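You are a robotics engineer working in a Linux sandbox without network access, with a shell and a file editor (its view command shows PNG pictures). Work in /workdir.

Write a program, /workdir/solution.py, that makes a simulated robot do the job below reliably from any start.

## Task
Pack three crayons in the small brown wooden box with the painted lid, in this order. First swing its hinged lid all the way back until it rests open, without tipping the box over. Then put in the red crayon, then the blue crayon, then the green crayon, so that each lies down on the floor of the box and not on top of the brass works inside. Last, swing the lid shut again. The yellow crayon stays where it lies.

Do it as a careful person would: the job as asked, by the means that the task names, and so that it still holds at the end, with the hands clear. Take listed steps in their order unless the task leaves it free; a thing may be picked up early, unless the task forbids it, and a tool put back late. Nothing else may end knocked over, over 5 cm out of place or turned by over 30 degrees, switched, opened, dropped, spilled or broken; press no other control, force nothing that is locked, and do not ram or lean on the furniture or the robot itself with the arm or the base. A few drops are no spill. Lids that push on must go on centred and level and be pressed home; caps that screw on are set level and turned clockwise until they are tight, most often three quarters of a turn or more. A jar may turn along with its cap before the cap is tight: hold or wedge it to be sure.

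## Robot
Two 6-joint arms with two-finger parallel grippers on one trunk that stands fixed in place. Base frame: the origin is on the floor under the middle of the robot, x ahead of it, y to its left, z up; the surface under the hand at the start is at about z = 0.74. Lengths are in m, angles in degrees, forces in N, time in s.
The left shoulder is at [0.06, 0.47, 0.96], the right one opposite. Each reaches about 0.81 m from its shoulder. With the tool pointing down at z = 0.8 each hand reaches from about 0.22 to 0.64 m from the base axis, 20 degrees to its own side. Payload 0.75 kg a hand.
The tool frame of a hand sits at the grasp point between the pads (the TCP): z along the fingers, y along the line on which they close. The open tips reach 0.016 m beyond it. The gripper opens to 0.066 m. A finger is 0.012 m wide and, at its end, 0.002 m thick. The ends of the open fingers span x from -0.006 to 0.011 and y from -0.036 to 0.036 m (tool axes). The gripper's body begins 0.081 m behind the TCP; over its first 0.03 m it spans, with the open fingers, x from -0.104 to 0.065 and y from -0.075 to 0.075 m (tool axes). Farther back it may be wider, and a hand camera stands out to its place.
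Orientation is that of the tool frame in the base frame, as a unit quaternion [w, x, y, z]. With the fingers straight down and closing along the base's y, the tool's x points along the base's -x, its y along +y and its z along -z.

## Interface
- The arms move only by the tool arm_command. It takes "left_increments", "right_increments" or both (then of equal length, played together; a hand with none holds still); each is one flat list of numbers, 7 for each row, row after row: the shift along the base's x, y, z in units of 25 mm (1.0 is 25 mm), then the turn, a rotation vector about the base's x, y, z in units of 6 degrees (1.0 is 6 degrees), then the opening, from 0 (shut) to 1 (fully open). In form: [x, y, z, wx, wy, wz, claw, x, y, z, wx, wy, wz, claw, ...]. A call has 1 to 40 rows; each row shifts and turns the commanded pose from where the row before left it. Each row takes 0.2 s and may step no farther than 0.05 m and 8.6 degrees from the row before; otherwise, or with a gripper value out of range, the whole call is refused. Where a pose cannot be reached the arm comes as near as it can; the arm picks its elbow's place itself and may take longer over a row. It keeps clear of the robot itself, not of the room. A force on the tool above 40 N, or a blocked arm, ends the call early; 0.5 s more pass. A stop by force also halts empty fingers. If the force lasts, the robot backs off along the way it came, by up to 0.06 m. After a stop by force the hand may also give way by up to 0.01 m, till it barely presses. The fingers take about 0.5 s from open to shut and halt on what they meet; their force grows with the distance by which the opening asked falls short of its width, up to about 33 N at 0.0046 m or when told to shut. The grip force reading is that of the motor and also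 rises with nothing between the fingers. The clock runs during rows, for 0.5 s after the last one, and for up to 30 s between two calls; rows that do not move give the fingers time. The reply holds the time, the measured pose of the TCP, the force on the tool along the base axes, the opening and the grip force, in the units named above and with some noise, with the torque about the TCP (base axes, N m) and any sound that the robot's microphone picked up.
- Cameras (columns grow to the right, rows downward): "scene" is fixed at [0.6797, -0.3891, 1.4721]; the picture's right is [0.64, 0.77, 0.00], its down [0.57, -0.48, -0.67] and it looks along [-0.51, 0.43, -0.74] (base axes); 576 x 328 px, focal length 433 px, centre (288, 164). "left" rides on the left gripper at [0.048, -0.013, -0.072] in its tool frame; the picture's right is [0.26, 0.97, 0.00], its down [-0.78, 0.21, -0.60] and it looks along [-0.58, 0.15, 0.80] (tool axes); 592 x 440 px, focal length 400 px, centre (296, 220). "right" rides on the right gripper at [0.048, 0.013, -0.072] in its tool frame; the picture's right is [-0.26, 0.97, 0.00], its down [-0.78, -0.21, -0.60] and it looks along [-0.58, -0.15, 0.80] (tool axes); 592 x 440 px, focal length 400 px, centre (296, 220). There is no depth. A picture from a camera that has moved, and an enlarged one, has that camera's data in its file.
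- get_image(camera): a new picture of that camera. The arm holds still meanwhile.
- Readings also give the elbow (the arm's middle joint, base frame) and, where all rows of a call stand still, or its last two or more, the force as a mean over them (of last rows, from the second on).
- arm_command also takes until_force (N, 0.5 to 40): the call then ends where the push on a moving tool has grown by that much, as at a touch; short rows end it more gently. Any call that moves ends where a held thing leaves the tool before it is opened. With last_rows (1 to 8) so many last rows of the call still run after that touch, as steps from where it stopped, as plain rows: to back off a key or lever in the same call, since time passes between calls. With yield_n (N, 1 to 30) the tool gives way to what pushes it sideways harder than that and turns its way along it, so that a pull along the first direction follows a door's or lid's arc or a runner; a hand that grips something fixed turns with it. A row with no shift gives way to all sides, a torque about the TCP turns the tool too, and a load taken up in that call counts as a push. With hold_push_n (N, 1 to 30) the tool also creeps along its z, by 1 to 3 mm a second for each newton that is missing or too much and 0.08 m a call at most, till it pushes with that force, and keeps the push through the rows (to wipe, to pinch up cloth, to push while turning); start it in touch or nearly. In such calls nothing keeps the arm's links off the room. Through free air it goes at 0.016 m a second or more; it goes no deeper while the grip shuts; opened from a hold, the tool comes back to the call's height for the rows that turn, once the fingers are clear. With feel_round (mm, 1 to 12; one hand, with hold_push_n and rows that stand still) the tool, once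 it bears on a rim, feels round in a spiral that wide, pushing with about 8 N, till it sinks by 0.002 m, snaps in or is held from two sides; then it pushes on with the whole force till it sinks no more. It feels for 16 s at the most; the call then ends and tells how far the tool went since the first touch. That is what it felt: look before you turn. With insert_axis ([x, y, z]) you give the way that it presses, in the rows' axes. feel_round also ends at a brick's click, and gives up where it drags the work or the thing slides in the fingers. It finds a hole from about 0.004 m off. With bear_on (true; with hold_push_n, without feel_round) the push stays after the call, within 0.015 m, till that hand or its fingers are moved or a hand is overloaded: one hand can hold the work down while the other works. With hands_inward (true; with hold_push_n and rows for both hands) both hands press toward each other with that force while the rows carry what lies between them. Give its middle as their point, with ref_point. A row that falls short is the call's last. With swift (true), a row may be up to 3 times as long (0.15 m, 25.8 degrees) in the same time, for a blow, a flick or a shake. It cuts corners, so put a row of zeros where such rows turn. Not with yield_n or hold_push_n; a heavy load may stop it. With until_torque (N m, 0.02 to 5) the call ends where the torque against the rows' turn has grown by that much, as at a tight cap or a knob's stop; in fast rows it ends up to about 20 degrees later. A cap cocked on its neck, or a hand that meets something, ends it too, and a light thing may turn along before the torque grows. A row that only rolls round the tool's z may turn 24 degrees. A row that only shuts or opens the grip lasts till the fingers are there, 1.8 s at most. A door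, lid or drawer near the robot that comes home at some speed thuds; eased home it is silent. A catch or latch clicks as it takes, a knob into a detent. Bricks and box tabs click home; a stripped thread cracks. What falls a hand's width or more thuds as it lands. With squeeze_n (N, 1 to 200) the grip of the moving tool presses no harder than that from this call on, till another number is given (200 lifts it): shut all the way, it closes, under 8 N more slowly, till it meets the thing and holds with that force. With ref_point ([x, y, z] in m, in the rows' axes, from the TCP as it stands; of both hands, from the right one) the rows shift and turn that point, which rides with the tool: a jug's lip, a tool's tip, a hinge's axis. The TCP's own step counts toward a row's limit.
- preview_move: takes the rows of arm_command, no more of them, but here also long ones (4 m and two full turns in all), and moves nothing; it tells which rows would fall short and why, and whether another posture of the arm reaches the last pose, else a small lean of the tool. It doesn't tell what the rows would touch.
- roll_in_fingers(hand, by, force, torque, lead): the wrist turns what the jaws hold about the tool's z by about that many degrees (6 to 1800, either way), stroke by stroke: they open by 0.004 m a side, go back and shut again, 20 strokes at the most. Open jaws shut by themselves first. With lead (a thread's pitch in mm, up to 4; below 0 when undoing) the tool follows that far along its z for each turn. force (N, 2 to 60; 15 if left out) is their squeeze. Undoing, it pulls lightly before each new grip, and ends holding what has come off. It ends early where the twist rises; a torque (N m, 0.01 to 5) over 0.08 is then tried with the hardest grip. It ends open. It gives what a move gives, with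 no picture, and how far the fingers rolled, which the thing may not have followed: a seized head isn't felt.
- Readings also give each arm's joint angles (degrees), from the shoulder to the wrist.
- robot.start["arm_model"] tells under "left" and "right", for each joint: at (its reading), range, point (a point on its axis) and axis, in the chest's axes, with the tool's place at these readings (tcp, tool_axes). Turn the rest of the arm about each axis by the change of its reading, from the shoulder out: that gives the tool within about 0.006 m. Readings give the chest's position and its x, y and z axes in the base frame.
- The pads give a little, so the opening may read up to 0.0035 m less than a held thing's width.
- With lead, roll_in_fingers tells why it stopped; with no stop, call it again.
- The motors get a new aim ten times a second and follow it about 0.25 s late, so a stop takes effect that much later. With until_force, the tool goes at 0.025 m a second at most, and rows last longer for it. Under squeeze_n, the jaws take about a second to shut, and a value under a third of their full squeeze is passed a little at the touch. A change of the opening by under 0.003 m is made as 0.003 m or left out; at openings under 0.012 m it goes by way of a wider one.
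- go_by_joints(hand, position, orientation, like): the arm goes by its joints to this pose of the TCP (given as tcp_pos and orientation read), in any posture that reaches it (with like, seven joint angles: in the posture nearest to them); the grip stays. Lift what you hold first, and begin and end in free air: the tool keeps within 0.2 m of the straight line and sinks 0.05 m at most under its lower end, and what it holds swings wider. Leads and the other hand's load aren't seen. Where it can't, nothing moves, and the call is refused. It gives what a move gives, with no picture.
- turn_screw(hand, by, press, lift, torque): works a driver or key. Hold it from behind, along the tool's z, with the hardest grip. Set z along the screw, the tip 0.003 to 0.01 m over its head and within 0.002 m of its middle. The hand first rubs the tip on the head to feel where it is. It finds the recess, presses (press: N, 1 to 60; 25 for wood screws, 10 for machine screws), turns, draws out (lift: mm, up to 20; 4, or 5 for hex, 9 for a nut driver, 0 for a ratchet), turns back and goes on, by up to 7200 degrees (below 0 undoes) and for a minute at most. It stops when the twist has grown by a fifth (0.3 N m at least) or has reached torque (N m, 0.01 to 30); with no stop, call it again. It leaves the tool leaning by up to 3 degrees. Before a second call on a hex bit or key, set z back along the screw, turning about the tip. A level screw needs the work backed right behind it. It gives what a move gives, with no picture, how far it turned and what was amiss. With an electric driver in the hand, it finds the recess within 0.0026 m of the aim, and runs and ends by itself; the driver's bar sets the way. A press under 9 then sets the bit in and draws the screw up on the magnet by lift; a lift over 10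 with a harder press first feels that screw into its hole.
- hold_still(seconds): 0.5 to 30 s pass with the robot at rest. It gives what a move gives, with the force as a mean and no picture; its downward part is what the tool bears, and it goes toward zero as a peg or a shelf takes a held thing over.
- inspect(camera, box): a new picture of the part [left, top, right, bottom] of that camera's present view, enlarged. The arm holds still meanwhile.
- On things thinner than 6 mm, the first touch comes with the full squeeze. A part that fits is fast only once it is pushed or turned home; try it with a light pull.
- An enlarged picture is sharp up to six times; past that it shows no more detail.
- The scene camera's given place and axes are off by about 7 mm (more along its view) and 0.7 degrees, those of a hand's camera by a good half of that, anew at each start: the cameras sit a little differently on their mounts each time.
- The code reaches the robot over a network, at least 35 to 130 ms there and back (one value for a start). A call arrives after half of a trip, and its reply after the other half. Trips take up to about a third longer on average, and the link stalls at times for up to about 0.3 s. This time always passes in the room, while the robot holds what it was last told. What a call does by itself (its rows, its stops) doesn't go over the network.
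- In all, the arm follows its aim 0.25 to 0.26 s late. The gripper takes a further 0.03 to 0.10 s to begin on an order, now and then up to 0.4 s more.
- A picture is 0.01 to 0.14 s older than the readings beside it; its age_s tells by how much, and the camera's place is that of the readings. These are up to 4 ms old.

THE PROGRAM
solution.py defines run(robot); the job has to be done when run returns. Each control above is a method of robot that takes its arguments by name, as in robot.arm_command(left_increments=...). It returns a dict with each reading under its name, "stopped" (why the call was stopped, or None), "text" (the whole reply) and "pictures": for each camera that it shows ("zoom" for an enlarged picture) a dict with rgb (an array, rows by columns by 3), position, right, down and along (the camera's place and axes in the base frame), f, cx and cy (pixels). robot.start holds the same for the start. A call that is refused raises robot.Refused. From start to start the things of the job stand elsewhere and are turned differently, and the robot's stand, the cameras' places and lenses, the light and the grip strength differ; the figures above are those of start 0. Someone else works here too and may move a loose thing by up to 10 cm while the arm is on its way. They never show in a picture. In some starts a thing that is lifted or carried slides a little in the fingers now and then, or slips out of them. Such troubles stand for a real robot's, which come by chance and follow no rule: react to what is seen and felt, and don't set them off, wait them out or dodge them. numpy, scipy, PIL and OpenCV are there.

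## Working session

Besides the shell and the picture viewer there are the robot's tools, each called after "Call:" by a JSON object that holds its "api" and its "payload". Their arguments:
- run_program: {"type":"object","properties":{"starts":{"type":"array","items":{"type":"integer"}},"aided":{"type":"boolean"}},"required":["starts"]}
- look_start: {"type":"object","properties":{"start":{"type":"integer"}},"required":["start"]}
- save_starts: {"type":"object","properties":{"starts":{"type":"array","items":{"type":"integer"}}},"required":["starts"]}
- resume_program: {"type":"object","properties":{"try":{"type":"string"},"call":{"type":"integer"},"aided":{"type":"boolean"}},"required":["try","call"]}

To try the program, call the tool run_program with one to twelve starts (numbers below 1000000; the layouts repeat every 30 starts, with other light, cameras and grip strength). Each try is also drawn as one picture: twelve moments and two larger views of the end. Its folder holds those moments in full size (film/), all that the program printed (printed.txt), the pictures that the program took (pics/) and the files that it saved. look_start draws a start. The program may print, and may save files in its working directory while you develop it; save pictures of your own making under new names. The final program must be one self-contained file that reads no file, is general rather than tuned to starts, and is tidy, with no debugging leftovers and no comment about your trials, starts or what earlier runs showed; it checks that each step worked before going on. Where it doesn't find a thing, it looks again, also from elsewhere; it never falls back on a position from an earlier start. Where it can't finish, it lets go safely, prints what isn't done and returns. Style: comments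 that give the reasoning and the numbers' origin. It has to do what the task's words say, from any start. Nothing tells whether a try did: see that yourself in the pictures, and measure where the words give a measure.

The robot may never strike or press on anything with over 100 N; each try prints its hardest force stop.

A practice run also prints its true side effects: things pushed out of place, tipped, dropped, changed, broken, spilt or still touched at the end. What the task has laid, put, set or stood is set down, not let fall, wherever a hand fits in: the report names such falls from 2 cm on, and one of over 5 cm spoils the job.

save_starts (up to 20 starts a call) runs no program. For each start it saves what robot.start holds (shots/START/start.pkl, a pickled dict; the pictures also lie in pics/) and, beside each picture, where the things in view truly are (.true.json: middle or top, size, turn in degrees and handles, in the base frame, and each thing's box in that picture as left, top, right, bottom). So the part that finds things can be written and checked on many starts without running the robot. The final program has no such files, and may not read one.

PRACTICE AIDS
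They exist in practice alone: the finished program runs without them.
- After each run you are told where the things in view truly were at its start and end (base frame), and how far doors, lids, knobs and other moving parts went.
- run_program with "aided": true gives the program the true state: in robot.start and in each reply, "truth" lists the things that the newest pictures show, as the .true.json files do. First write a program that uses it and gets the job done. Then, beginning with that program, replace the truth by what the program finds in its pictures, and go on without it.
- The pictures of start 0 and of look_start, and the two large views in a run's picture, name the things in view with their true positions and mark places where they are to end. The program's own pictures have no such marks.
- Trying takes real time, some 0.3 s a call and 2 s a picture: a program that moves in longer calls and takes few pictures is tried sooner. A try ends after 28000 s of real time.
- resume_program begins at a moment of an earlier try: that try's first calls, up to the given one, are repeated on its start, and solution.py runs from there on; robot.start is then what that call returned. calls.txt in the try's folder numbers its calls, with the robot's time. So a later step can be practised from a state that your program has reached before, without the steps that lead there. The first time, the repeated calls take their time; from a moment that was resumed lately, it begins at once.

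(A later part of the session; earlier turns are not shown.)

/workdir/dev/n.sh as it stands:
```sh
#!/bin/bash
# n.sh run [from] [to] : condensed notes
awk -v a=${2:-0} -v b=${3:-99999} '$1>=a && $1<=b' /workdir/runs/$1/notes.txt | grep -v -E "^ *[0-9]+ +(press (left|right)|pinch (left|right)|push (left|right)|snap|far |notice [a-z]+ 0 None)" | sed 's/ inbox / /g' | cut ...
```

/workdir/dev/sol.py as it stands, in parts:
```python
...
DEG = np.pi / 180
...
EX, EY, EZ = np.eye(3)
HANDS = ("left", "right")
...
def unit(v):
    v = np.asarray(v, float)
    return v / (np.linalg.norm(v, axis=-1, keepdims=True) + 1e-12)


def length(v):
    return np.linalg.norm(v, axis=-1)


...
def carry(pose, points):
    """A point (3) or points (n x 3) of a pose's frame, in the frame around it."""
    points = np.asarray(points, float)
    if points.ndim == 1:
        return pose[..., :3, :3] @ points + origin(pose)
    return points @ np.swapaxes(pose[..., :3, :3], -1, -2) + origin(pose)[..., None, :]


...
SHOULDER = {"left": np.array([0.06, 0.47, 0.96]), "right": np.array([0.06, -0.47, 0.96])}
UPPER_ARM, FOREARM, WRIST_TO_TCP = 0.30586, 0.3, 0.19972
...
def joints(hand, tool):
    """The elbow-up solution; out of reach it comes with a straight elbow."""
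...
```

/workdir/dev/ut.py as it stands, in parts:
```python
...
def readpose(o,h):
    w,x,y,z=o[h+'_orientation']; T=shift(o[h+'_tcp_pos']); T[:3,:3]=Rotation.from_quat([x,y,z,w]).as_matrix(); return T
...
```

```bash
cd /workdir; sed -n 301,620p src/p7_job.py
```

```text
                if self.held is None and arm.opening < arm.width - 4 * MM:
                    arm.grip(min(arm.width + 0.012, FULL_OPENING))
                if origin(arm.tool())[2] < TABLE_Z + 0.21:
                    arm.move(raised(hand, backed_off(arm.tool(), STAND_OFF), 0))
                arm.synchronise()

    # -- the lid ------------------------------------------------------------

    def plan_lid(self, goal):
        """The hand, planner and end angle for the next part of the lid's way."""
        angle, room = self.belief.lid(), self.room()
        pinch = goal > angle and angle < LID_AJAR - 15 * DEG
        planner, options = plan_pinch if pinch else plan_push, []
        for extra, end in enumerate([LID_AJAR] if pinch else [goal, (angle + goal) / 2]):
            for hand in sorted(nearer_first(origin(room.box)), key=lambda hand: hand not in self.out):
                options.append((planner(room, hand, angle, end)[0] + 0.5 * extra, hand, planner, end))
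                if options[-1][0] < 0.5 + 0.5 * extra:
                    return options[-1][1:]
        return min(options, key=cost_of)[1:]

    def swing_lid(self, goal):
        """Tell whether the lid is at the goal; if not, take it a part of the way."""
        if self.lid_range:
            self.survey_box(self.surveyor, 5.0)
        if self.belief.lid() > LID_OPEN - 2 * DEG if goal else self.belief.lid() < 1.2 * DEG:
            return True
        hand, planner, end = self.plan_lid(goal)
        if hand != self.surveyor:
            views = self.survey_box(hand)
            self.machine = find_machine(self.first_views + views, self.machine)
            note('machine', machine=self) #DEV
        start = self.belief.lid()
        cost, tools = planner(self.room(), hand, start, end)
        note(planner.__name__, hand, cost, start / DEG, end / DEG) #DEV
        if cost > TOO_COSTLY:
            raise Setback("no hand can get at the lid")
        (self.pinch_lid if planner is plan_pinch else self.push_lid)(hand, tools, start, end)
        return False

    def expect_lid(self, start, end):
        self.lid_range = list(np.linspace(start, end, 2 + int(abs(end - start) / (14 * DEG))))
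        self.belief.reset("lid", end, [5 * DEG])

    def approach_box(self, hand, tool, opening=None):
        """Go to a pose given in the box frame, making sure on the way that the box is still there."""
        box = self.belief.box()
        clear = max(TABLE_Z + 0.24 - origin(box @ tool)[2], 0.03)
        for goal in (raised(hand, box @ tool, clear), box @ tool):
            self.travel(hand, goal, opening)
            self.track_box(self.close_up(carry(box, 0.08 * EZ), 0.17), 0.3)
            if displacement(BODY, box, self.belief.box()) > 0.012:
                raise Setback("the box has been moved")

    def pinch_lid(self, hand, tools, start, end):
        """Pinch the tab from its sides, where it can swivel between the pads, and follow its arc."""
        arm = self.arms[hand]
        self.approach_box(hand, backed_off(tools(start), STAND_OFF), TAB_OPENING)
        self.track_box(self.picture(hand), 0.3, search=False)
        path = self.belief.box() @ tools(np.linspace(start, end, 12))
        arm.move(backed_off(path[0], [0.026, 0.016]))
        arm.move(path[0], CREEPING)
        arm.settle(path[0])
        arm.grip(0, squeeze_n=12)
        note('tab width', arm.width, miss=(arm, path[0])) #DEV
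        if not 0.03 < arm.width < 0.046:
            raise Setback("the fingers missed the tab")
        self.expect_lid(start, end)
        arm.move(path[1:], 5 * MM, touching=True)
        arm.grip(TAB_OPENING)
        arm.move(backed_off(arm.tool(), STAND_OFF))

    def push_lid(self, hand, tools, start, end):
        """Push the lid round with shut fingers; at either stop ease it home with 4 mm to spare."""
        arm = self.arms[hand]
        self.approach_box(hand, backed_off(tools(start, PUSH_GAP), STAND_OFF), 0)
        box = self.belief.box()
        path = box @ tools(np.linspace(start, end, 12))
        self.expect_lid(start, end)
        arm.move(box @ tools(start, PUSH_GAP))
        arm.move(path[:-1], 6 * MM, touching=True)
        arm.move(box @ tools(end, -4 * MM), 2 * MM, touching=True)
        note('pushed', miss=(arm, box @ tools(end, -4 * MM))) #DEV
        arm.move(backed_off(box @ tools(end, PUSH_GAP), [0, STAND_OFF]))

    # -- the crayons --------------------------------------------------------

    def free_slots(self):
        return [slot for slot, (middle, _) in SLOTS.items()
                if all(length(origin(pose) - middle) > 0.03 for pose in self.packed.values())]

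    def is_packed(self, colour):
        """Whether the crayon just measured lies flat on the box's floor."""
        pose = inverse(self.belief.box()) @ self.crayon()
        if distance_to(HOLLOW, origin(pose)) < 2 * MM and origin(pose)[2] < FLOOR_LIMIT and abs(pose[2, 0]) < 0.17:
            self.packed[colour] = pose
        return colour in self.packed

    def hanging_at(self):
        """The end at which the crayon just measured hangs in the pinch, if it does."""
        ends = carry(inverse(self.belief.box()) @ self.crayon(), along_crayon([-30, 30]))
        for slot in ENDS:
            if np.abs(ends[:, 0] - SLOTS[slot][0][0]).max() < 9 * MM and ends[:, 2].mean() < 52 * MM:
                return slot
        return None

    def pack(self, colour):
        """Look where a crayon is, and tell whether it is packed; if not, bring it a step nearer."""
        if self.held is not None:
            self.lay_down(self.taken_from)
        if self.expected is None or not self.measure_in_box(colour, *self.expected):
            self.locate_crayon(colour)
        self.expected = None
        if self.is_packed(colour):
            return True
        if self.hanging_at():
            self.press_home(self.hanging_at())
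        else:
            self.fetch(colour)
        return False

    def fetch(self, colour):
        """Bring the crayon just measured into the easiest free slot, or first to a handier place."""
        room, crayon, slots = self.room(without=colour), self.crayon(), self.free_slots()
        # An end is worth its press only when the long strips are taken or hard to get at.
        extra = {slot: 1 + min(plan_press(room, hand, slot)[0] for hand in HANDS) if slot in ENDS else 0
                 for slot in slots}

        def best(lying):
            options = [(*plan_packing(room, hand, slot, lying), hand, slot) for hand in HANDS for slot in slots]
            return min(((cost + extra[rest[-1]] - min(extra.values()), *rest) for cost, *rest in options), key=cost_of)

        cost, hold, roll, hand, slot = best(crayon)
        note('direct', colour, cost, hand, slot, hold / [1, DEG, MM], roll / DEG) #DEV
        if cost > 1.3:
            easier, hold_then, _, taker, _ = best(None)
            if easier + 0.7 < cost and self.relay(colour, room, crayon, taker, hold_then, cost - easier):
                return
        if cost > TOO_COSTLY:
            raise Setback(f"no hand can bring the {colour} crayon into the box")
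        if hand != self.surveyor:
            self.survey_box(hand, 0.3)
        self.take(colour, hand, hold, roll)
        self.put_in(hand, slot)

    def relay(self, colour, room, crayon, taker, hold, worth):
        """Lay a crayon where it can be taken with a better hold, if that costs less than it is worth."""
        self.park()
        views = self.first_views[:2] + [self.picture("scene")]
        cost, hold, roll, spot, giver = min(
            ((*plan_relay(room, hand, crayon, taker, hold, views), hand) for hand in HANDS), key=cost_of)
        note('relay', cost, giver, taker, hold / [1, DEG, MM], roll / DEG, crayon_place(spot)) #DEV
        if cost > min(worth, TOO_COSTLY):
            return False
        self.take(colour, giver, hold, roll)
        self.lay_down(spot)
        return True

    def take(self, colour, hand, hold, roll):
        arm, held = self.arms[hand], held_crayon(hold)
        planned = self.crayon()
        in_box = origin(planned)[2] > TABLE_Z + 0.015
        if hand != self.witness:
            found = (self.measure_in_box if in_box else self.measure_on_table)(colour, hand)
            if not found or displacement(CRAYON, planned, self.crayon()) > 0.025:
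                raise Setback(f"the {colour} crayon is not where it was")
        self.travel(hand, backed_off(gripping(self.crayon(), held, roll), STAND_OFF), CRAYON_OPENING)
        view = self.picture(hand)
        self.belief.loosen("crayon", [2.5 * MM, 2.5 * MM, 0, 2 * DEG, 0])
        share = self.belief.see_crayon(view, colour, seen=self.shown_in_box(view) if in_box else None)
        note('hover', share, crayon=self) #DEV
        if not share:
            raise Setback(f"the {colour} crayon is not where it was")
        grasp = gripping(self.crayon(), held, roll)
        arm.move(backed_off(grasp, [0.026, 0.014]))
        arm.settle(backed_off(grasp, 0.014), 1.5 * MM)
        # Aiming 2 mm too low lets the table itself set the depth of the grasp.
        arm.move(shift(-2 * MM * EZ) @ grasp, CREEPING, touching=True)
        note('down', miss=(arm, grasp)) #DEV
        arm.grip(0, squeeze_n=30)
        note('grip', arm.width, miss=(arm, grasp)) #DEV
        if not 7 * MM < arm.width < 12.5 * MM:
            raise Setback(f"the fingers missed the {colour} crayon")
        self.loose.pop(colour, None)
        self.carried, self.taken_from = colour, self.crayon()
        self.held = shift(carry(inverse(arm.tool()), origin(grasp)) * [1, 0, 1]) @ held
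        arm.move(backed_off(grasp, STAND_OFF))

    def check_hold(self, hand):
        """Measure the crayon between the fingers anew, since it may have slid on the way."""
        arm, view = self.arms[hand], self.picture(hand)
        if arm.width < CRAYON_RADIUS:
            raise Setback(f"the {self.carried} crayon slipped out of the fingers")
        trial = self.belief.copy()
        trial.reset("crayon", 0, [5 * MM, 0.4 * MM, 2.5 * MM, 0.6 * DEG, 4 * DEG])
        share = trial.see_crayon(view, self.carried, lambda x: trial.tool(hand, view.q, x) @ self.held)
        if share:
            self.held = self.held @ crayon_pose(trial.get("crayon"))
        note('hold', share, trial.get("crayon") / [MM, MM, MM, DEG, DEG], held=(self, arm)) #DEV
        view.hide(carry(inverse(self.belief.mount(hand)) @ self.held, corners(CRAYON)), 3)
        return view

    def let_go(self, arm, opening):
        arm.grip(opening)
        self.held = None

    def lay_down(self, pose):
        """Set the held crayon down in this pose."""
        hand, = self.out
        arm = self.arms[hand]
        self.travel(hand, backed_off(gripping(pose, self.held, 0), STAND_OFF))
        self.check_hold(hand)
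        tool = gripping(pose, self.held, 0)
        arm.move(backed_off(tool, 0.012))
        arm.move(shift(-2 * MM * EZ) @ tool, CREEPING, touching=True)
        note('laid', miss=(arm, tool)) #DEV
        self.let_go(arm, CRAYON_OPENING)
        self.loose[self.carried] = pose
        arm.move(backed_off(tool, STAND_OFF))

    def put_in(self, hand, slot):
        """Slide the held crayon into a slot till its point stands on the floor, and let go."""
        arm = self.arms[hand]

        def tools():
            return gripping(way_in(slot, entry), self.held, entry[2])

        self.expected = hand, slot
        cost, entry = plan_entry(self.room(), hand, slot, self.held)
        note('entry', cost, entry / [1, DEG, DEG, MM]) #DEV
        self.approach_box(hand, tools()[0])
        self.track_box(self.check_hold(hand), 0.3, search=False)
        arm.move(self.belief.box() @ tools()[:2])
        arm.settle(self.belief.box() @ tools()[1])
        self.track_box(self.check_hold(hand), 0.3, search=False)
        path = self.belief.box() @ tools()
        arm.move(path[2:], 2 * MM, touching=True)
        note('inserted', miss=(arm, path[-1]), held=(self, arm), peek=self) #DEV
        self.let_go(arm, RELEASE_OPENING)
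        arm.move(backed_off(arm.tool(), STAND_OFF))

    def press_home(self, slot):
        """Press the crayon that hangs at an end down to the floor. Under the 20 N of an ordinary
        push fit it eases through the pinch by a millimetre or two in each 8 s."""
        cost, opening, tip, tools, hand = min(
            ((*plan_press(self.room(), hand, slot), hand) for hand in HANDS),
            key=lambda option: option[0] + 0.5 * (option[-1] != self.surveyor))
        if cost > TOO_COSTLY:
            raise Setback("no hand can press the crayon down")
        arm, self.expected = self.arms[hand], (hand, slot)

        def height():
            return carry(arm.tool(), tip)[2] - TABLE_Z

        if hand != self.surveyor:
            self.survey_box(hand, 0.3)
        self.approach_box(hand, tools(0.095), opening)
        box = self.belief.box()
        arm.move(box @ tools(0.062))
        arm.settle(box @ tools(0.06))
        arm.move(box @ tools(0.046), 2 * MM, touching=True)
        # The crayon rolls over under a finger on its inner half, so the push leans towards the wall.
        force, way = 20, -EZ - 0.12 * SLOTS[slot][1] @ box[:3, :3].T
        arm.bear_down(box @ tools(height()), tip, np.outer(np.linspace(0, force, 15), way))
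        for _ in range(40):
            before = height()
            arm.bear_down(box @ tools(before), tip, np.outer([force] * 30, way))
            note('press', force, carry(inverse(box) @ arm.tool(), tip) / MM) #DEV
            if before - height() < 0.3 * MM:
                if before < 0.036 or force > 25:
                    break
                force += 4
        arm.move(box @ tools(0.095))

    # -- all of it ----------------------------------------------------------

    def persist(self, attempt, *arguments):
        """Repeat an attempt until it reports that its step is done."""
        for _ in range(12):
            try:
                if attempt(*arguments):
                    return True
            except Setback as why:
                print("Setback:", why)
                self.back_out()
        return False

    def do(self):
        """Do the steps in their order; gives those that are left undone."""
        steps = [("open the lid", self.swing_lid, LID_OPEN),
                 *((f"pack the {colour} crayon", self.pack, colour) for colour in COLOURS[:3]),
                 ("shut the lid", self.swing_lid, 0.0)]
        with contextlib.suppress(Setback):
            self.get_ready()
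            while steps and self.persist(*steps[0][1:]):
                print("Done:", steps.pop(0)[0])
        with contextlib.suppress(Setback):
            if self.held is not None:
                self.lay_down(self.taken_from)
            self.park()
        return [step[0] for step in steps]


def run(robot):
    undone = Job(robot).do()
    if undone:
        print("Not done:", ", ".join(undone))
```

```bash
cd /workdir; W=200 dev/n.sh 027_start17 | tail -110
```

```text
192 grip 0.0091 miss [0 0.2 -1.3] 0.1 F [8.6 11.3 0]
193 entry 1.45 [-0.57 41.4 7.25 47.1]
195 track scene 0.818 0 box [573 -39 30] lid 99.8 /[100] err [-2.7 1.7] -0.5
197 track scene 0.797 0 box [573 -39 30] lid 99.8 /[100] err [-2.7 1.7] -0.5
198 hold 0.743 [-0.0248 0.00697 0.433 0.00984 0.161] [-55 10 130 -90.1 40.8] err [-2.7 -0.1 -0.5] yaw 4 dip 41/42 true [-55 11 130] z [96 164]
198 track right 0.87 0 box [573 -39 30] lid 99.7 /[100] err [-2.5 1.9] -0.6
199 ## Setback: stopped in row 4 (right hand): the force on the tool passed its limit at 40 N (the readings are from after the stop); the commanded pose is now the measured one
203 hold 1 [0.0987 -0.0383 0.389 0.0297 1.16] [-172 202 32 66.5 -0.3] err [-3.1 1 -1] yaw -1 dip -0/1
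205 laid miss [0.6 1.4 0.3] 0.2 F [-9.2 -16.6 7.5]
211 track right 0.956 -0.0903 box [573 -38 30] lid 99.8 /[100] err [-2.2 2.3] -0.6
213 track right 0.854 -0.101 box [573 -38 30] lid 99.7 /[100] err [-2.2 2.1] -0.6
213 in box green 0 [-86.5 3.8 36.8 -84.2 2.2] err [-54.5 -72.8 11.8] yaw 96 dip 2/0 true [-4 41 25] z [20 31]
217 notice green 1 [0.322 0.0634 0.745 1.66 0]
217 on table green 1 [-163 215 5 66.8 -0] err [-2.2 0.5 0] yaw 0 dip -0/0
217 notice yellow 0.0198 [0.325 0.0143 0.745 4.88 0]
217 direct green 1.59 right far end [-0.879 18.2 -35] -0.503
220 notice green 1 [0.322 0.0653 0.745 1.65 0]
220 on table green 1 [-163 215 5 66.4 -0] err [-2.3 -0 0] yaw -0 dip -0/0
220 notice yellow 0.539 [0.316 0.082 0.745 4.82 0]
223 hover 1 [-163 215 5 66.4 -0] err [-2.2 -0 0] yaw -0 dip -0/0
226 down miss [-0.7 0.4 -1.6] 0.2 F [-9.9 -16.7 5.8]
227 grip 0.0091 miss [-1.1 0.7 -1.5] 0.3 F [6.6 10.3 0.3]
228 entry 1.54 [-0.877 41.7 7.03 46.8]
230 track scene 0.814 0 box [573 -39 30] lid 99.7 /[100] err [-2.4 1.9] -0.5
232 track scene 0.798 0 box [573 -39 30] lid 99.7 /[100] err [-2.4 1.9] -0.6
233 hold 0.771 [0.453 0.0314 0.395 0.000853 -0.00586] [-52.3 12.8 127 -89.3 41.9] err [-2.6 -0 -0.9] yaw 5 dip 42/43 true [-52 14 128] z [93 163]
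233 track right 0.907 0 box [573 -38 30] lid 99.7 /[100] err [-2.3 2] -0.6
234 ## Setback: stopped in row 4 (right hand): the force on the tool passed its limit at 40 N (the readings are from after the stop); the commanded pose is now the measured one
236 ## Setback: stopped in row 3 (right hand): the force on the tool passed its limit at 40 N (the readings are from after the stop); the commanded pose is now the measured one
240 hold 1 [0.11 -0.0266 0.287 0.0149 1.26] [-173 200 27.6 66.2 -0.1] err [-3.1 0.8 -1.4] yaw -0 dip -0/1
242 laid miss [1 -0.8 -0.5] 0.5 F [-3.4 -7.4 7]
248 track right 0.89 -0.18 box [573 -38 30] lid 99.8 /[100] err [-2.1 2] -0.6
250 track right 0.949 -0.128 box [573 -38 30] lid 99.8 /[100] err [-2.4 2.2] -0.6
250 in box green 0 [2.8 31.6 25.5 0.1 -2.7] err [8.2 -3.6 0.5] yaw -180 dip -3/0 true [-4 41 25] z [20 31]
253 notice green 1 [0.324 0.0624 0.745 1.71 0]
253 on table green 1 [-162 213 5 67.2 -0] err [-2.1 0.5 0] yaw 1 dip -0/0
253 notice yellow 0.402 [0.323 0.0368 0.745 1.7 0]
253 direct green 1.58 right far end [-0.971 18.1 -35] -0.201
256 notice green 1 [0.323 0.0593 0.745 1.72 0]
256 on table green 1 [-163 213 5 66.8 -0] err [-2.5 -0.2 0] yaw 0 dip -0/0
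256 notice yellow 0.479 [0.316 0.0862 0.745 4.84 0]
259 hover 1 [-163 213 5 66.7 -0] err [-2.2 -0.3 0] yaw 0 dip -0/0
262 down miss [0.1 0 -2] 0.6 F [-9.8 -15.9 6.4]
263 grip 0.0091 miss [-0.3 0.8 -1.9] 0.6 F [7.5 10.1 0.6]
264 entry 1.57 [0.0208 41.9 6.83 46.8]
266 track scene 0.821 0 box [573 -39 30] lid 99.7 /[100] err [-2.6 1.8] -0.6
268 track scene 0.811 0 box [573 -39 30] lid 99.7 /[100] err [-2.4 1.8] -0.6
269 hold 0.765 [0.651 -0.0214 0.443 0.00495 0.365] [-55.7 11.5 129 -89.8 41.3] err [-2.9 -1 -1.3] yaw 4 dip 41/42 true [-55 13 130] z [95 164]
269 track right 0.943 0 box [573 -39 30] lid 99.7 /[100] err [-2.4 1.9] -0.6
270 ## Setback: stopped in row 4 (right hand): the force on the tool passed its limit at 40 N (the readings are from after the stop); the commanded pose is now the measured one
273 hold 1 [0.0905 -0.0143 0.375 0.02 1.16] [-169 205 50.3 68.1 -0.1] err [-3 0.8 -0.7] yaw -1 dip -0/2
275 laid miss [-0.3 0.5 7.7] 2.0 F [3.4 3.9 5.4]
280 track right 0.809 0.0436 box [573 -39 30] lid 99.9 /[100] err [-2 1.8] -0.6
282 track right 0.989 -0.102 box [574 -39 30] lid 100.0 /[100] err [-1.9 1.5] -0.6
282 in box green 0 [-89.5 8.2 31 -91.1 -3.6] err [-58.7 -71 6] yaw 89 dip -4/0 true [-4 41 25] z [20 31]
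285 notice green 1 [0.321 0.061 0.745 1.71 0]
285 on table green 1 [-165 215 5 68.2 -0] err [-1.6 1.6 0] yaw 1 dip -0/0
285 notice yellow 0.6 [0.317 0.0628 0.745 1.72 0]
285 direct green 1.61 right far end [-0.883 18.3 -35] 0.0934
288 notice green 1 [0.32 0.0623 0.745 1.69 0]
288 on table green 1 [-167 213 5 68 -0] err [-2.4 -0.1 0] yaw 0 dip -0/0
288 notice yellow 0.508 [0.313 0.082 0.745 4.86 0]
291 hover 1 [-167 213 5 67.8 -0] err [-2.1 -0.2 0] yaw 0 dip -0/0
296 down miss [5.8 10 8.9] 2.1 F [-3.9 -7.5 5.3]
297 grip 0 miss [1.8 7.5 15.2] 1.4 F [-4.6 -6.1 -6.2]
297 ## Setback: the fingers missed the green crayon
302 notice green 1 [0.321 0.0619 0.745 1.68 0]
302 on table green 1 [-165 216 5 68.2 -0] err [-2.3 0.9 -0] yaw 1 dip -0/0
302 notice yellow 0 [0.205 -0.0717 0.745 1.8 0]
302 direct green 1.61 right far end [-0.611 18.2 -35] 0.29
306 notice green 1 [0.321 0.061 0.745 1.73 0]
306 on table green 1 [-165 215 5 67.9 -0] err [-2.4 0.1 0] yaw 0 dip -0/0
306 notice yellow 0.588 [0.317 0.0635 0.745 1.72 0]
309 hover 1 [-165 215 5 67.9 -0] err [-2.4 0.2 0] yaw 0 dip -0/0
314 down miss [10.9 9.7 8.3] 3.9 F [-9.5 -18 13.1]
315 grip 0 miss [10.8 9.8 8.6] 3.9 F [5.7 8.7 -1.8]
315 ## Setback: the fingers missed the green crayon
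320 notice green 1 [0.329 0.07 0.745 1.72 0]
320 on table green 1 [-154 218 5 69.5 -0] err [-1.6 1.9 0] yaw -0 dip -0/0
320 notice yellow 0.624 [0.325 0.07 0.745 1.74 0]
320 direct green 1.62 right far end [-0.583 18.1 -35] -1.57
324 notice green 1 [0.33 0.0671 0.745 1.75 0]
324 on table green 1 [-156 217 5 69.3 -0] err [-2.2 0 0] yaw -0 dip -0/0
324 notice yellow 0.371 [0.32 0.0961 0.745 4.88 0]
327 hover 1 [-156 216 5 69.2 -0] err [-2 -0.1 0] yaw -0 dip -0/0
330 down miss [9.8 9.1 9] 3.5 F [-9.5 -18.8 12.1]
331 grip 0 miss [10.3 9.6 9.4] 3.5 F [7.5 10 -1.9]
331 ## Setback: the fingers missed the green crayon
336 notice green 1 [0.339 0.0795 0.745 1.8 0]
336 on table green 1 [-143 219 5 71.8 -0] err [-2.1 1 -0] yaw 0 dip -0/0
336 notice yellow 0.605 [0.334 0.0789 0.745 1.78 0]
336 direct green 1.63 right far end [-0.559 18.3 -35] -0.798
340 notice green 1 [0.337 0.076 0.745 1.77 0]
340 on table green 1 [-144 219 5 71.5 -0] err [-3 -0.2 0] yaw -0 dip -0/0
340 notice yellow 0.629 [0.334 0.0729 0.745 1.78 0]
343 hover 1 [-144 218 5 71.4 -0] err [-2.7 -0.4 0] yaw -0 dip -0/0
348 down miss [1.3 2.7 -0.7] 0.8 F [-9.7 -15.3 5.7]
349 grip 0.0091 miss [0.8 3.1 -0.6] 0.9 F [6.1 9.9 0.3]
350 entry 1.79 [0.0865 42 6.47 46.9]
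352 track scene 0.814 0 box [573 -39 30] lid 99.9 /[100] err [-2.3 1.3] -0.6
354 track scene 0.809 0 box [573 -39 30] lid 99.9 /[100] err [-2.2 1.3] -0.6
355 hold 0.711 [0.181 0.00199 0.368 -0.00201 0.149] [-53.8 11.3 130 -90.4 41.9] err [-2.7 -1.4 -0.4] yaw 3 dip 42/43 true [-53 13 130] z [95 165]
355 track right 0.934 0 box [573 -39 30] lid 99.8 /[100] err [-2.1 1.4] -0.6
356 ## Setback: stopped in row 5 (right hand): the force on the tool passed its limit at 40 N (the readings are from after the stop); the commanded pose is now the measured one
358 ## Setback: stopped in row 3 (right hand): the force on the tool passed its limit at 40 N (the readings are from after the stop); the commanded pose is now the measured one
360 ## Setback: stopped in row 3 (right hand): the force on the tool passed its limit at 40 N (the readings are from after the stop); the commanded pose is now the measured one
362 ## Setback: stopped in row 3 (right hand): the force on the tool passed its limit at 40 N (the readings are from after the stop); the commanded pose is now the measured one
365 hold 1 [0.0728 -0.0508 0.336 -0.0109 0.918] [-142 210 46.4 71.4 -2.4] err [-1.9 -0.2 -0.6] yaw -0 dip -2/2
367 laid miss [1.9 1.5 -0.1] 0.7 F [-12.1 -19.2 7]
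370 ## Not done: pack the green crayon, shut the lid
```

```bash
cd /workdir; ls runs/027_start17 runs/027_start17/film; cat dev/tl.py dev/pics.py; ls runs | head -3; ls runs/*.png 2>/dev/null | tail -3
```

```text
runs/027_start17:
calls.txt
film
film.png
log.pkl
notes.txt
pics
printed.txt
sol_used.txt
solution.py
states.pkl

runs/027_start17/film:
00_0s.png
01_34s.png
02_82s.png
03_129s.png
04_199s.png
05_246s.png
06_341s.png
07_438s.png
08_575s.png
09_722s.png
10_963s.png
11_1047s.png
from ut import *
d='/workdir/runs/'+sys.argv[1]; h=sys.argv[2]; L=pickle.load(open(d+'/log.pkl','rb'))
for i in eval(sys.argv[3]):
    n,kw,o=L[i]
    if h+'_tcp_pos' not in o or n in('get_image','inspect'): continue
    T=readpose(o,h); print(i,n[:3],len(kw.get(h+'_increments',()))//7,(origin(T)/MM).round(),'z',T[:3,2].round(2),(joints(h,T)/DEG).round(),'F',np.round(o[h+'_contact_force']),o[h+'_grip_width'],'STOP' if o['stopped'] else '',[l for l in o['text'].split('\n') if 'sound' in l or 'heard' in l] or '')
"""pics.py run cols scale idx... : tile logged pictures"""
from ut import *
import glob
d=glob.glob(f'/workdir/runs/{sys.argv[1]}')[0]; L=pickle.load(open(d+'/log.pkl','rb')); ims=[]
for a in sys.argv[4:]:
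    lo,hi=(a.split('-')*2)[:2]
    for i in range(int(lo),min(int(hi)+1,len(L))):
        for c,p in (L[i][2].get('pictures') or {}).items(): ims.append(label(np.array(p['rgb'],np.uint8).copy(),f'{i} {c}'))
tile(ims,int(sys.argv[2]),float(sys.argv[3]))
002_start1
004_start15
004_start8
```

```bash
cd /workdir/dev; python tl.py 027_start17 right 'list(range(190,206))+list(range(229,243))+list(range(288,298))+list(range(350,366))'; python - <<'E'
import pickle,numpy as np
L=pickle.load(open('/workdir/runs/027_start17/log.pkl','rb'))
for i in (199,234,236):
    print(i,np.array(L[i][1]['right_increments']).reshape(-1,7).round(2)); print(L[i][2]['text'][:900])
E
```

```text
190 arm 4 [329.  21. 771.] z [-0.01  0.32 -0.95] [ 58.  46.  78.  16.  41. 131.] F [ 9. 13. -2.] 0.0224  
191 arm 8 [328.  24. 755.] z [-0.02  0.32 -0.95] [ 58.  48.  77.  16.  41. 132.] F [-10. -18.   6.] 0.0224  
192 arm 4 [328.  25. 756.] z [-0.01  0.32 -0.95] [ 58.  48.  77.  16.  41. 132.] F [ 9. 11.  0.] 0.0091  
193 arm 7 [331.  14. 792.] z [-0.01  0.32 -0.95] [ 57.  43.  79.  15.  43. 132.] F [11. 17. -9.] 0.0091  
194 arm 34 [484. -51. 969.] z [-0.07  0.39 -0.92] [ 38.  46.  39.  21.  84. -78.] F [-13. -10.  -2.] 0.0091  
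196 arm 12 [508. -34. 904.] z [-0.06  0.39 -0.92] [ 38.  57.  30.  20.  82. -78.] F [-30. -22.  -4.] 0.0091  
199 arm 11 [508. -35. 897.] z [-0.07  0.4  -0.92] [ 38.  56.  33.  21.  80. -79.] F [-4. -3.  1.] 0.0091 STOP 
200 arm 7 [507. -51. 940.] z [-0.05  0.4  -0.91] [ 36.  51.  36.  21.  82. -78.] F [32. 24.  2.] 0.0091  
201 go_ 0 [507. -52. 938.] z [-0.06  0.41 -0.91] [ 36.  51.  36.  21.  81. -78.] F [22. 16.  5.] 0.0091  
202 arm 34 [328.  10. 784.] z [-0.02  0.29 -0.96] [ 57.  43.  80.  15.  44. 132.] F [2. 5. 6.] 0.0091  
204 arm 5 [330.  24. 770.] z [-0.01  0.3  -0.96] [ 58.  47.  76.  14.  44. 134.] F [-10. -17.   5.] 0.0091  
205 arm 7 [329.  26. 758.] z [-0.01  0.3  -0.96] [ 58.  48.  75.  14.  43. 134.] F [ -9. -17.   8.] 0.0091  
229 arm 33 [485. -52. 969.] z [-0.06  0.4  -0.92] [ 38.  45.  41.  21.  83. -78.] F [-26. -19.  -8.] 0.0091  
231 arm 13 [509. -31. 902.] z [-0.07  0.4  -0.91] [ 38.  58.  29.  21.  82. -79.] F [-1. -2.  4.] 0.0091  
234 arm 11 [508. -36. 899.] z [-0.07  0.4  -0.92] [ 37.  57.  32.  21.  81. -79.] F [-28. -22.  -4.] 0.0091 STOP 
235 arm 7 [510. -42. 913.] z [-0.06  0.4  -0.91] [ 37.  55.  33.  21.  81. -79.] F [-29. -22.  -5.] 0.0091 STOP 
236 arm 35 [511. -41. 920.] z [-0.05  0.41 -0.91] [ 37.  54.  34.  21.  80. -75.] F [-28. -21.  -5.] 0.0091 STOP 
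237 arm 7 [510. -60. 958.] z [-0.04  0.42 -0.91] [ 36.  48.  38.  21.  82. -75.] F [26. 19.  3.] 0.0091  
238 go_ 0 [510. -60. 956.] z [-0.04  0.42 -0.91] [ 35.  48.  38.  21.  82. -75.] F [24. 16.  6.] 0.0091  
239 arm 33 [327.   9. 780.] z [-0.03  0.29 -0.96] [ 57.  44.  80.  15.  44. 131.] F [2. 4. 6.] 0.0091  
241 arm 5 [332.  26. 771.] z [-0.01  0.3  -0.95] [ 58.  47.  75.  14.  44. 133.] F [-10. -18.   5.] 0.0091  
242 arm 8 [330.  25. 757.] z [-0.01  0.3  -0.96] [ 58.  49.  75.  14.  43. 133.] F [-3. -7.  7.] 0.0091  
289 arm 4 [322.  70. 881.] z [-0.22  0.5  -0.84] [55. 43. 64. 33. 58. 90.] F [ -9. -13.  -4.] 0.0224  
290 arm 8 [329.  11. 799.] z [-0.04  0.31 -0.95] [ 57.  42.  79.  16.  47. 128.] F [14. 18. -7.] 0.0224  
292 arm 6 [331.  27. 788.] z [-0.03  0.34 -0.94] [ 57.  45.  76.  17.  45. 129.] F [-10. -18.   4.] 0.0224  
293 arm 9 [326.  15. 772.] z [-0.04  0.3  -0.95] [ 57.  45.  78.  16.  44. 129.] F [4. 4. 4.] 0.0224  
294 arm 6 [327.  16. 772.] z [-0.03  0.31 -0.95] [ 57.  45.  78.  16.  43. 128.] F [ 9. 13. -5.] 0.0224  
295 arm 5 [327.  15. 769.] z [-0.02  0.31 -0.95] [ 57.  45.  79.  16.  42. 128.] F [11. 17. -5.] 0.0224  
296 arm 8 [334.  33. 766.] z [-0.01  0.35 -0.94] [ 58.  48.  75.  17.  41. 129.] F [-4. -8.  5.] 0.0224  
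297 arm 4 [330.  30. 772.] z [-0.04  0.32 -0.95] [ 57.  48.  74.  17.  45. 129.] F [-5. -6. -6.] 0.0  
350 arm 7 [349.  28. 792.] z [-0.02  0.31 -0.95] [ 56.  47.  71.  15.  49. 127.] F [ 8. 12. -8.] 0.0091  
351 arm 32 [486. -56. 968.] z [-0.09  0.39 -0.92] [ 37.  46.  39.  21.  85. -78.] F [-23. -18.  -6.] 0.0091  
353 arm 9 [511. -34. 904.] z [-0.09  0.39 -0.91] [ 37.  60.  25.  22.  85. -78.] F [-27. -20.  -3.] 0.0091  
356 arm 11 [514. -35. 894.] z [-0.06  0.41 -0.91] [ 37.  57.  32.  22.  79. -80.] F [-26. -19.  -5.] 0.0091 STOP 
357 arm 7 [514. -48. 938.] z [-0.03  0.43 -0.9 ] [ 36.  51.  36.  22.  80. -80.] F [-27. -21.  -6.] 0.0091 STOP 
358 arm 33 [516. -41. 952.] z [ 0.01  0.46 -0.89] [ 37.  49.  37.  22.  77. -73.] F [-9. -6.  0.] 0.0091 STOP 
359 go_ 0 [516. -41. 952.] z [ 0.01  0.46 -0.89] [ 37.  50.  36.  22.  78. -73.] F [-4. -2. -3.] 0.0091  
360 arm 38 [509. -38. 960.] z [ 0.01  0.46 -0.89] [ 37.  48.  38.  22.  77. -66.] F [-26. -19.  -7.] 0.0091 STOP 
361 go_ 0 [509. -39. 959.] z [ 0.01  0.45 -0.89] [ 37.  48.  38.  21.  78. -66.] F [-15. -12.  -7.] 0.0091  
362 arm 37 [503. -34. 977.] z [ 0.03  0.47 -0.88] [ 38.  46.  39.  21.  77. -59.] F [-28. -21.  -9.] 0.0091 STOP 
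363 go_ 0 [502. -34. 977.] z [ 0.02  0.47 -0.88] [ 38.  46.  39.  21.  77. -59.] F [-16. -12.  -7.] 0.0091  
364 arm 30 [353.  35. 798.] z [-0.02  0.34 -0.94] [ 56.  47.  69.  16.  49. 126.] F [3. 5. 4.] 0.0091  
199 [[-0.06  0.04 -0.11  0.06  0.08  0.09  0.  ]
 [ 0.05 -0.02  0.94  0.26 -0.33 -0.02  0.  ]
 [ 0.02 -0.04 -0.21 -0.    0.    0.01  0.  ]
 [ 0.01 -0.05 -0.21 -0.    0.    0.    0.  ]
 [ 0.01 -0.05 -0.21 -0.   -0.    0.    0.  ]
 [ 0.   -0.06 -0.21 -0.   -0.    0.    0.  ]
 [-0.   -0.06 -0.21 -0.01 -0.    0.    0.  ]
 [-0.01 -0.07 -0.22 -0.01 -0.    0.    0.  ]
 [-0.01 -0.07 -0.22 -0.01 -0.    0.    0.  ]
 [ 0.    0.    0.    0.    0.   -0.    0.  ]
 [ 0.    0.    0.    0.    0.   -0.    0.  ]]
time: 573.5
left_tcp_pos: [0.3, 0.4216, 1.0896]
left_orientation: [0.003, -0.002, 1.0, 0.002]
left_contact_force: [-1.6, 0.2, -1.4]
left_moment: [0.0, -0.3, 0.02]
left_grip_width: 0.0657
left_gripper_force: 0.0
left_joint angles: [11.6, -21.6, 0.0, 106.2, -0.3, 95.1, 11.8]
left_elbow: [0.0059, 0.481, 1.2611]
right_tcp_pos: [0.5078, -0.035, 0.8972]
right_orientation: [-0.153, 0.826, -0.525, -0.138]
right_contact_force: [-3.7, -3.3, 1.3]
right_moment: [-0.14, 0.19, 0.1]
right_grip_width: 0.0091
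right_gripper_force: 32.7
right_joint angles: [37.6, 56.3, 0.0, 33.0, 21.2, 79.7, -79.4]
right_elbow: [0.284, -0.2971, 1.0771]
right joints allow a turn about the tool's z of: [250.0, -90.0]
chest position: [-0.0001, 0.0001, 0.96]
chest axes: [[1.0, 0.0, 0.0], [0.0, 1.0, 0.0], [0.0, 0.0, 1.0]]
stops so far: 2, the hardest at 40 N
stopped in row 4 (right hand): the force on the tool passed its limit 
234 [[ 0.1  -0.19 -0.05 -0.06  0.07 -0.08  0.  ]
 [-0.04 -0.08  0.9   0.2  -0.27  0.03  0.  ]
 [ 0.02 -0.04 -0.21  0.    0.    0.01  0.  ]
 [ 0.01 -0.05 -0.21 -0.    0.    0.    0.  ]
 [ 0.01 -0.05 -0.21 -0.   -0.    0.    0.  ]
 [ 0.   -0.06 -0.21 -0.   -0.    0.    0.  ]
 [-0.   -0.06 -0.22 -0.01 -0.    0.    0.  ]
 [-0.01 -0.07 -0.22 -0.01 -0.    0.    0.  ]
 [-0.01 -0.07 -0.22 -0.01 -0.    0.    0.  ]
 [ 0.    0.    0.    0.    0.    0.    0.  ]
 [ 0.    0.    0.    0.    0.    0.    0.  ]]
time: 671.1
left_tcp_pos: [0.2989, 0.4231, 1.0897]
left_orientation: [0.005, 0.001, 1.0, 0.005]
left_contact_force: [-1.6, -0.4, -0.8]
left_moment: [0.0, -0.32, 0.01]
left_grip_width: 0.0657
left_gripper_force: 0.1
left_joint angles: [11.7, -21.9, 0.0, 106.4, -0.7, 95.1, 11.5]
left_elbow: [0.005, 0.481, 1.2612]
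right_tcp_pos: [0.5085, -0.0365, 0.8986]
right_orientation: [-0.15, 0.825, -0.527, -0.141]
right_contact_force: [-27.8, -21.6, -4.1]
right_moment: [0.18, -0.24, -0.07]
right_grip_width: 0.0091
right_gripper_force: 32.7
right_joint angles: [37.4, 56.9, 0.0, 31.7, 21.3, 80.9, -78.9]
right_elbow: [0.285, -0.298, 1.074]
right joints allow a turn about the tool's z of: [250.0, -90.0]
chest position: [-0.0001, 0.0001, 0.96]
chest axes: [[1.0, 0.0, 0.0], [0.0, 1.0, 0.0], [0.0, 0.0, 1.0]]
stops so far: 3, the hardest at 40 N
stopped in row 4 (right hand): the force on the tool passed its 
236 [[ 0.11 -0.04  0.97  0.23 -0.1  -0.59  0.  ]
 [ 0.11 -0.04  0.97  0.23 -0.1  -0.59  0.  ]
 [ 0.1  -0.02  0.58  0.22  0.22 -1.12  0.  ]
 [ 0.09 -0.03  0.58  0.26  0.24 -1.1   0.  ]
 [ 0.08 -0.05  0.59  0.3   0.26 -1.09  0.  ]
 [ 0.07 -0.06  0.59  0.33  0.28 -1.07  0.  ]
 [ 0.05 -0.07  0.59  0.37  0.3  -1.06  0.  ]
 [ 0.04 -0.08  0.59  0.4   0.31 -1.04  0.  ]
 [-0.2   0.15  0.38  0.36  0.42 -0.88  0.  ]
 [-0.39  0.33 -0.24  0.15  0.7  -0.74  0.  ]
 [-0.4   0.32 -0.24  0.13  0.69 -0.74  0.  ]
 [-0.41  0.31 -0.24  0.11  0.68 -0.75  0.  ]
 [-0.41  0.3  -0.24  0.09  0.68 -0.76  0.  ]
 [-0.42  0.28 -0.24  0.07  0.67 -0.76  0.  ]
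 [-0.43  0.27 -0.24  0.05  0.66 -0.77  0.  ]
 [-0.44  0.26 -0.24  0.04  0.65 -0.77  0.  ]
 [-0.45  0.24 -0.24  0.02  0.64 -0.78  0.  ]
 [-0.45  0.23 -0.24 -0.    0.63 -0.79  0.  ]
 [-0.46  0.21 -0.24 -0.02  0.62 -0.79  0.  ]
 [-0.46  0.2  -0.24 -0.03  0.61 -0.8   0.  ]
 [-0.47  0.19 -0.24 -0.05  0.59 -0.8   0.  ]
 [-0.47  0.17 -0.24 -0.07  0.58 -0.81  0.  ]
 [-0.48  0.16 -0.24 -0.08  0.57 -0.81  0.  ]
 [-0.48  0.14 -0.24 -0.1   0.56 -0.82  0.  ]
 [-0.09 -0.01 -1.   -0.29  0.41 -0.51  0.  ]
 [-0.09 -0.01 -1.   -0.29  0.41 -0.51  0.  ]
 [-0.09 -0.07 -0.79 -0.17  0.47 -1.1   0.  ]
 [-0.1  -0.1  -0.79 -0.17  0.45 -1.1   0.  ]
 [-0.12 -0.13 -0.78 -0.17  0.43 -1.1   0.  ]
 [-0.14 -0.17 -0.77 -0.17  0.41 -1.1   0.  ]
 [-0.15 -0.2  -0.76 -0.17  0.39 -1.11  0.  ]
 [-0.17 -0.23 -0.74 -0.18  0.37 -1.11  0.  ]
 [-0.18 -0.26 -0.73 -0.18  0.35 -1.11  0.  ]
 [ 0.    0.    0.   -0.   -0.   -0.    0.  ]
 [ 0.    0.    0.   -0.   -0.   -0.    0.  ]]
time: 674.1
left_tcp_pos: [0.2989, 0.4232, 1.0897]
left_orientation: [0.005, 0.001, 1.0, 0.005]
left_contact_force: [-0.4, -0.7, -1.4]
left_moment: [-0.02, -0.28, 0.02]
left_grip_width: 0.0657
left_gripper_force: 0.0
left_joint angles: [11.7, -21.9, 0.0, 106.4, -0.7, 95.1, 11.5]
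left_elbow: [0.005, 0.481, 1.2612]
right_tcp_pos: [0.5113, -0.0412, 0.9197]
right_orientation: [-0.159, 0.802, -0.559, -0.14]
right_contact_force: [-28.5, -20.7, -5.3]
right_moment: [0.1, -0.3, -0.16]
right_grip_width: 0.0091
right_gripper_force: 33.4
right_joint angles: [37.0, 53.5, 0.0, 34.5, 21.2, 79.8, -74.8]
right_elbow: [0.281, -0.3038, 1.0908]
right joints allow a turn about the tool's z of: [250.0, -100.0]
chest position: [-0.0001, 0.0001, 0.96]
chest axes: [[1.0, 0.0, 0.0], [0.0, 1.0, 0.0], [0.0, 0.0, 1.0]]
stops so far: 5, the hardest at 40 N
stopped in row 3 (right hand): the force on the tool passed i
```

View /workdir/runs/027_start17/film.png

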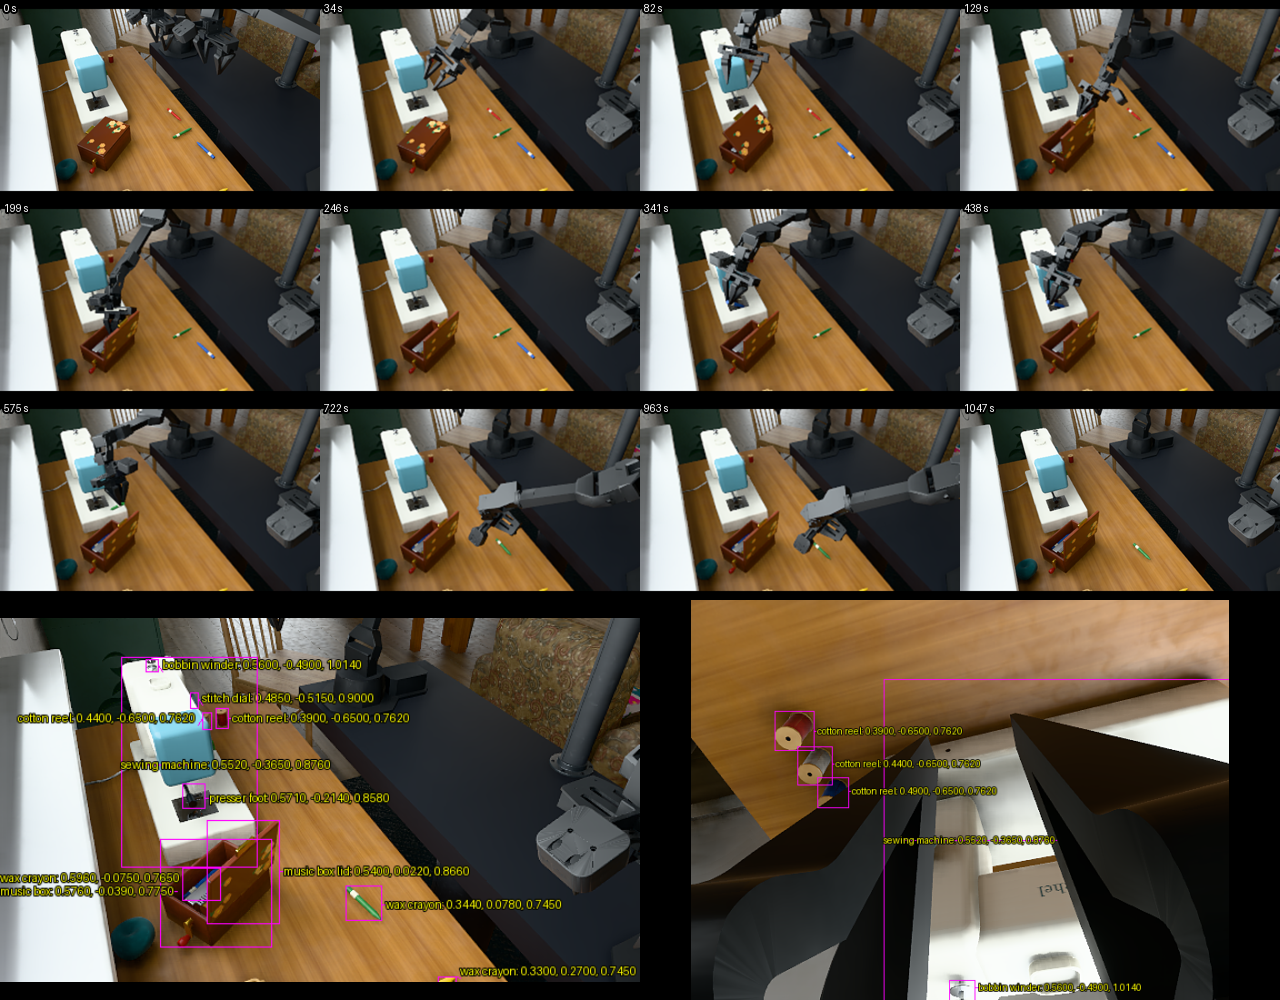

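```bash
cd /workdir/dev; cat ut.py; cat > t_rad.py <<'E'
from ut import *
import glob
rows=[]
for d in sorted(glob.glob('/workdir/runs/02[2347]_*')):
    L=pickle.load(open(d+'/log.pkl','rb'))
    for h in HANDS:
        R=[];st=[]
        for i,(n,kw,o) in enumerate(L):
            if h+'_increments' not in kw: continue
            T=readpose(o,h); q=joints(h,T); w=carry(T,-WRIST_TO_TCP*EZ)-SHOULDER[h]
            F=np.array(o[h+'_contact_force']); bend=q[2]/DEG-11.2
            R.append((bend,F@unit(w),length(F)))
            if o['stopped']: st.append((i,round(bend)))
        if not R: continue
        R=np.array(R); out=''
        for a,b in ((10,25),(25,35),(35,45),(45,60),(60,80)):
            m=(R[:,0]>a)&(R[:,0]<=b)
            out+=f' | {R[m,1].min():4.0f} {R[m,1].max():3.0f}' if m.any() else ' |    .   .'
        print(d[-11:],h[0],out,st[:5])
E
python t_rad.py
```

```text
import sys; sys.path.insert(0,'/workdir/dev')
import sol
from sol import *
import pickle,json,time
from PIL import Image
np.set_printoptions(suppress=True,linewidth=220,precision=4)
def readpose(o,h):
    w,x,y,z=o[h+'_orientation']; T=shift(o[h+'_tcp_pos']); T[:3,:3]=Rotation.from_quat([x,y,z,w]).as_matrix(); return T
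def things(s): return json.load(open(f'/workdir/shots/{s}/pics/000_scene.true.json'))['things']
def truebox(T):
    b=[t for t in T if t['name']=='music box'][0]
    return shift([*b['centre'][:2],0.74])@turn(EZ,b['yaw']*DEG)
def draw(view,outline,x,im=None,col=None):
    if im is None: im=np.clip(view.rgb,0,255).astype(np.uint8).copy()
    place,n,k,w=outline(x); uv=view.pixels(place(x))
    for p,kk in zip(uv,k): cv2.circle(im,tuple((p*16).astype(int)),14,col or [(255,0,255),(0,255,255),(0,0,255),(255,0,0),(0,255,0),(0,255,0),(0,255,0)][kk],-1,cv2.LINE_AA,4)
    return im
def label(im,t): cv2.putText(im,t,(3,14),0,0.5,(0,0,0),3,cv2.LINE_AA); cv2.putText(im,t,(3,14),0,0.5,(255,255,0),1,cv2.LINE_AA); return im
def tile(ims,cols,sc=1,out='/workdir/tmp/a.png'):
    ims=[cv2.resize(i,None,fx=sc,fy=sc,interpolation=cv2.INTER_AREA if sc<1 else cv2.INTER_CUBIC) for i in ims]
    h=max(i.shape[0] for i in ims); w=max(i.shape[1] for i in ims); W=np.zeros((h*((len(ims)+cols-1)//cols),w*cols,3),np.uint8)
    for k,i in enumerate(ims): W[k//cols*h:k//cols*h+i.shape[0],k%cols*w:k%cols*w+i.shape[1]]=i if i.ndim==3 else i[...,None]
    Image.fromarray(W).save(out)
def start(s): return pickle.load(open(f'/workdir/shots/{s}/start.pkl','rb'))
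def truth(s):
    s%=30; T=things(s)
    C=[shift(t['centre'])@turn(EZ,(t['yaw']+90)*DEG) for t in T if t['name']=='wax crayon']
    if s==3: C.append(shift([.445,.445,.745])@turn(EZ,45*DEG)@shift([-.078-.222,-.715+.635,0])@turn(EZ,np.pi))
    return dict(zip(('red','blue','green','yellow'),C),box=truebox(T),machine=C[3]@turn(EZ,np.pi)@shift([.222,-.635,-.005]))
/022_start0 l  |    .   . |  -28   0 |  -27  19 |  -23  23 |  -17  21 []
/022_start0 r  |    .   . |  -28 -28 |    .   . |  -23  23 |  -10 -10 []
/023_start1 l  |    .   . |  -35   9 |  -30  33 |  -26  30 |  -21 -18 []
/023_start1 r  |    .   . |   -6   9 |   -6  28 |  -22  28 |  -10  22 []
/023_start2 l  |    .   . |  -32 -32 |  -27 -17 |  -27  18 |  -19  21 []
/023_start2 r  |    .   . |    .   . |  -28  20 |  -25  22 |  -18  23 []
/023_start4 l  |    .   . |  -20 -20 |  -30  14 |  -27  24 |  -22  24 []
/023_start4 r  |  -34  13 |  -34  36 |  -30  33 |  -26  29 |  -17  21 [(189, 36), (245, 37), (262, 35)]
/023_start5 l  |    .   . |  -28 -28 |  -26   3 |  -23  21 |  -12  22 []
/023_start5 r  |    .   . |  -31 -30 |  -25  21 |  -23  26 |  -18 -18 []
/024_start3 l  |    .   . |  -32  32 |  -29  27 |  -25  29 |  -21  25 [(38, 59), (44, 50), (231, 47), (239, 66), (247, 62)]
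/024_start3 r  |    .   . |    .   . |  -28 -28 |  -25  24 |  -20  20 []
/024_start4 l  |    .   . |  -32 -32 |  -29  23 |  -26  22 |  -19  23 []
/024_start4 r  |    .   . |  -32  16 |  -27  32 |  -26  28 |  -19  19 []
/024_start6 l  |    .   . |  -19   7 |   -9  27 |  -20  27 |  -15  21 []
/024_start6 r  |    .   . |  -32  17 |  -30  31 |  -26  28 |  -19  24 []
/024_start7 l  |    .   . |  -30 -30 |  -27  21 |  -22  28 |  -17  20 []
/024_start7 r  |    .   . |    .   . |  -24 -24 |    .   . |  -16 -16 []
/024_start8 l  |    .   . |  -33 -22 |  -28  23 |  -26  23 |  -20  22 []
/024_start8 r  |    .   . |  -31 -31 |    .   . |    .   . |  -15 -15 []
/024_start9 l  |  -16 -16 |  -21  26 |  -29   1 |  -26  27 |  -19  18 []
/024_start9 r  |    .   . |  -29  -2 |  -26  29 |  -21  27 |  -15  12 []
027_start10 l  |    .   . |    .   . |    .   . |  -19 -19 |  -16  19 []
027_start10 r  |    .   . |  -30  24 |  -31  27 |  -27  25 |  -20  22 []
027_start12 l  |  -33 -33 |  -31  14 |  -27  29 |  -22  24 |  -17  22 []
027_start12 r  |  -34  38 |  -33  36 |    6  30 |  -24  14 |  -18  19 [(28, 24)]
027_start14 l  |    .   . |  -30 -30 |    .   . |    .   . |  -16  17 []
027_start14 r  |  -14 -14 |  -30  26 |  -22  31 |  -23  27 |  -17  19 []
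027_start17 l  |    .   . |  -28 -28 |    .   . |  -23  22 |  -16  19 []
027_start17 r  |  -37  39 |  -37  36 |  -30  35 |  -24  32 |  -23  25 [(115, 29), (199, 22), (234, 21), (235, 22), (236, 23)]
027_start23 l  |    .   . |  -30  32 |  -26  28 |  -20  15 |  -17  16 []
027_start23 r  |  -29 -29 |  -31  22 |  -26  31 |  -26  29 |  -16  24 [(267, 37), (310, 35), (352, 40)]
/027_start3 l  |    .   . |  -32  32 |  -29  31 |  -25  29 |  -19  22 []
/027_start3 r  |    .   . |    .   . |  -28 -28 |  -21  24 |  -19  16 []
```

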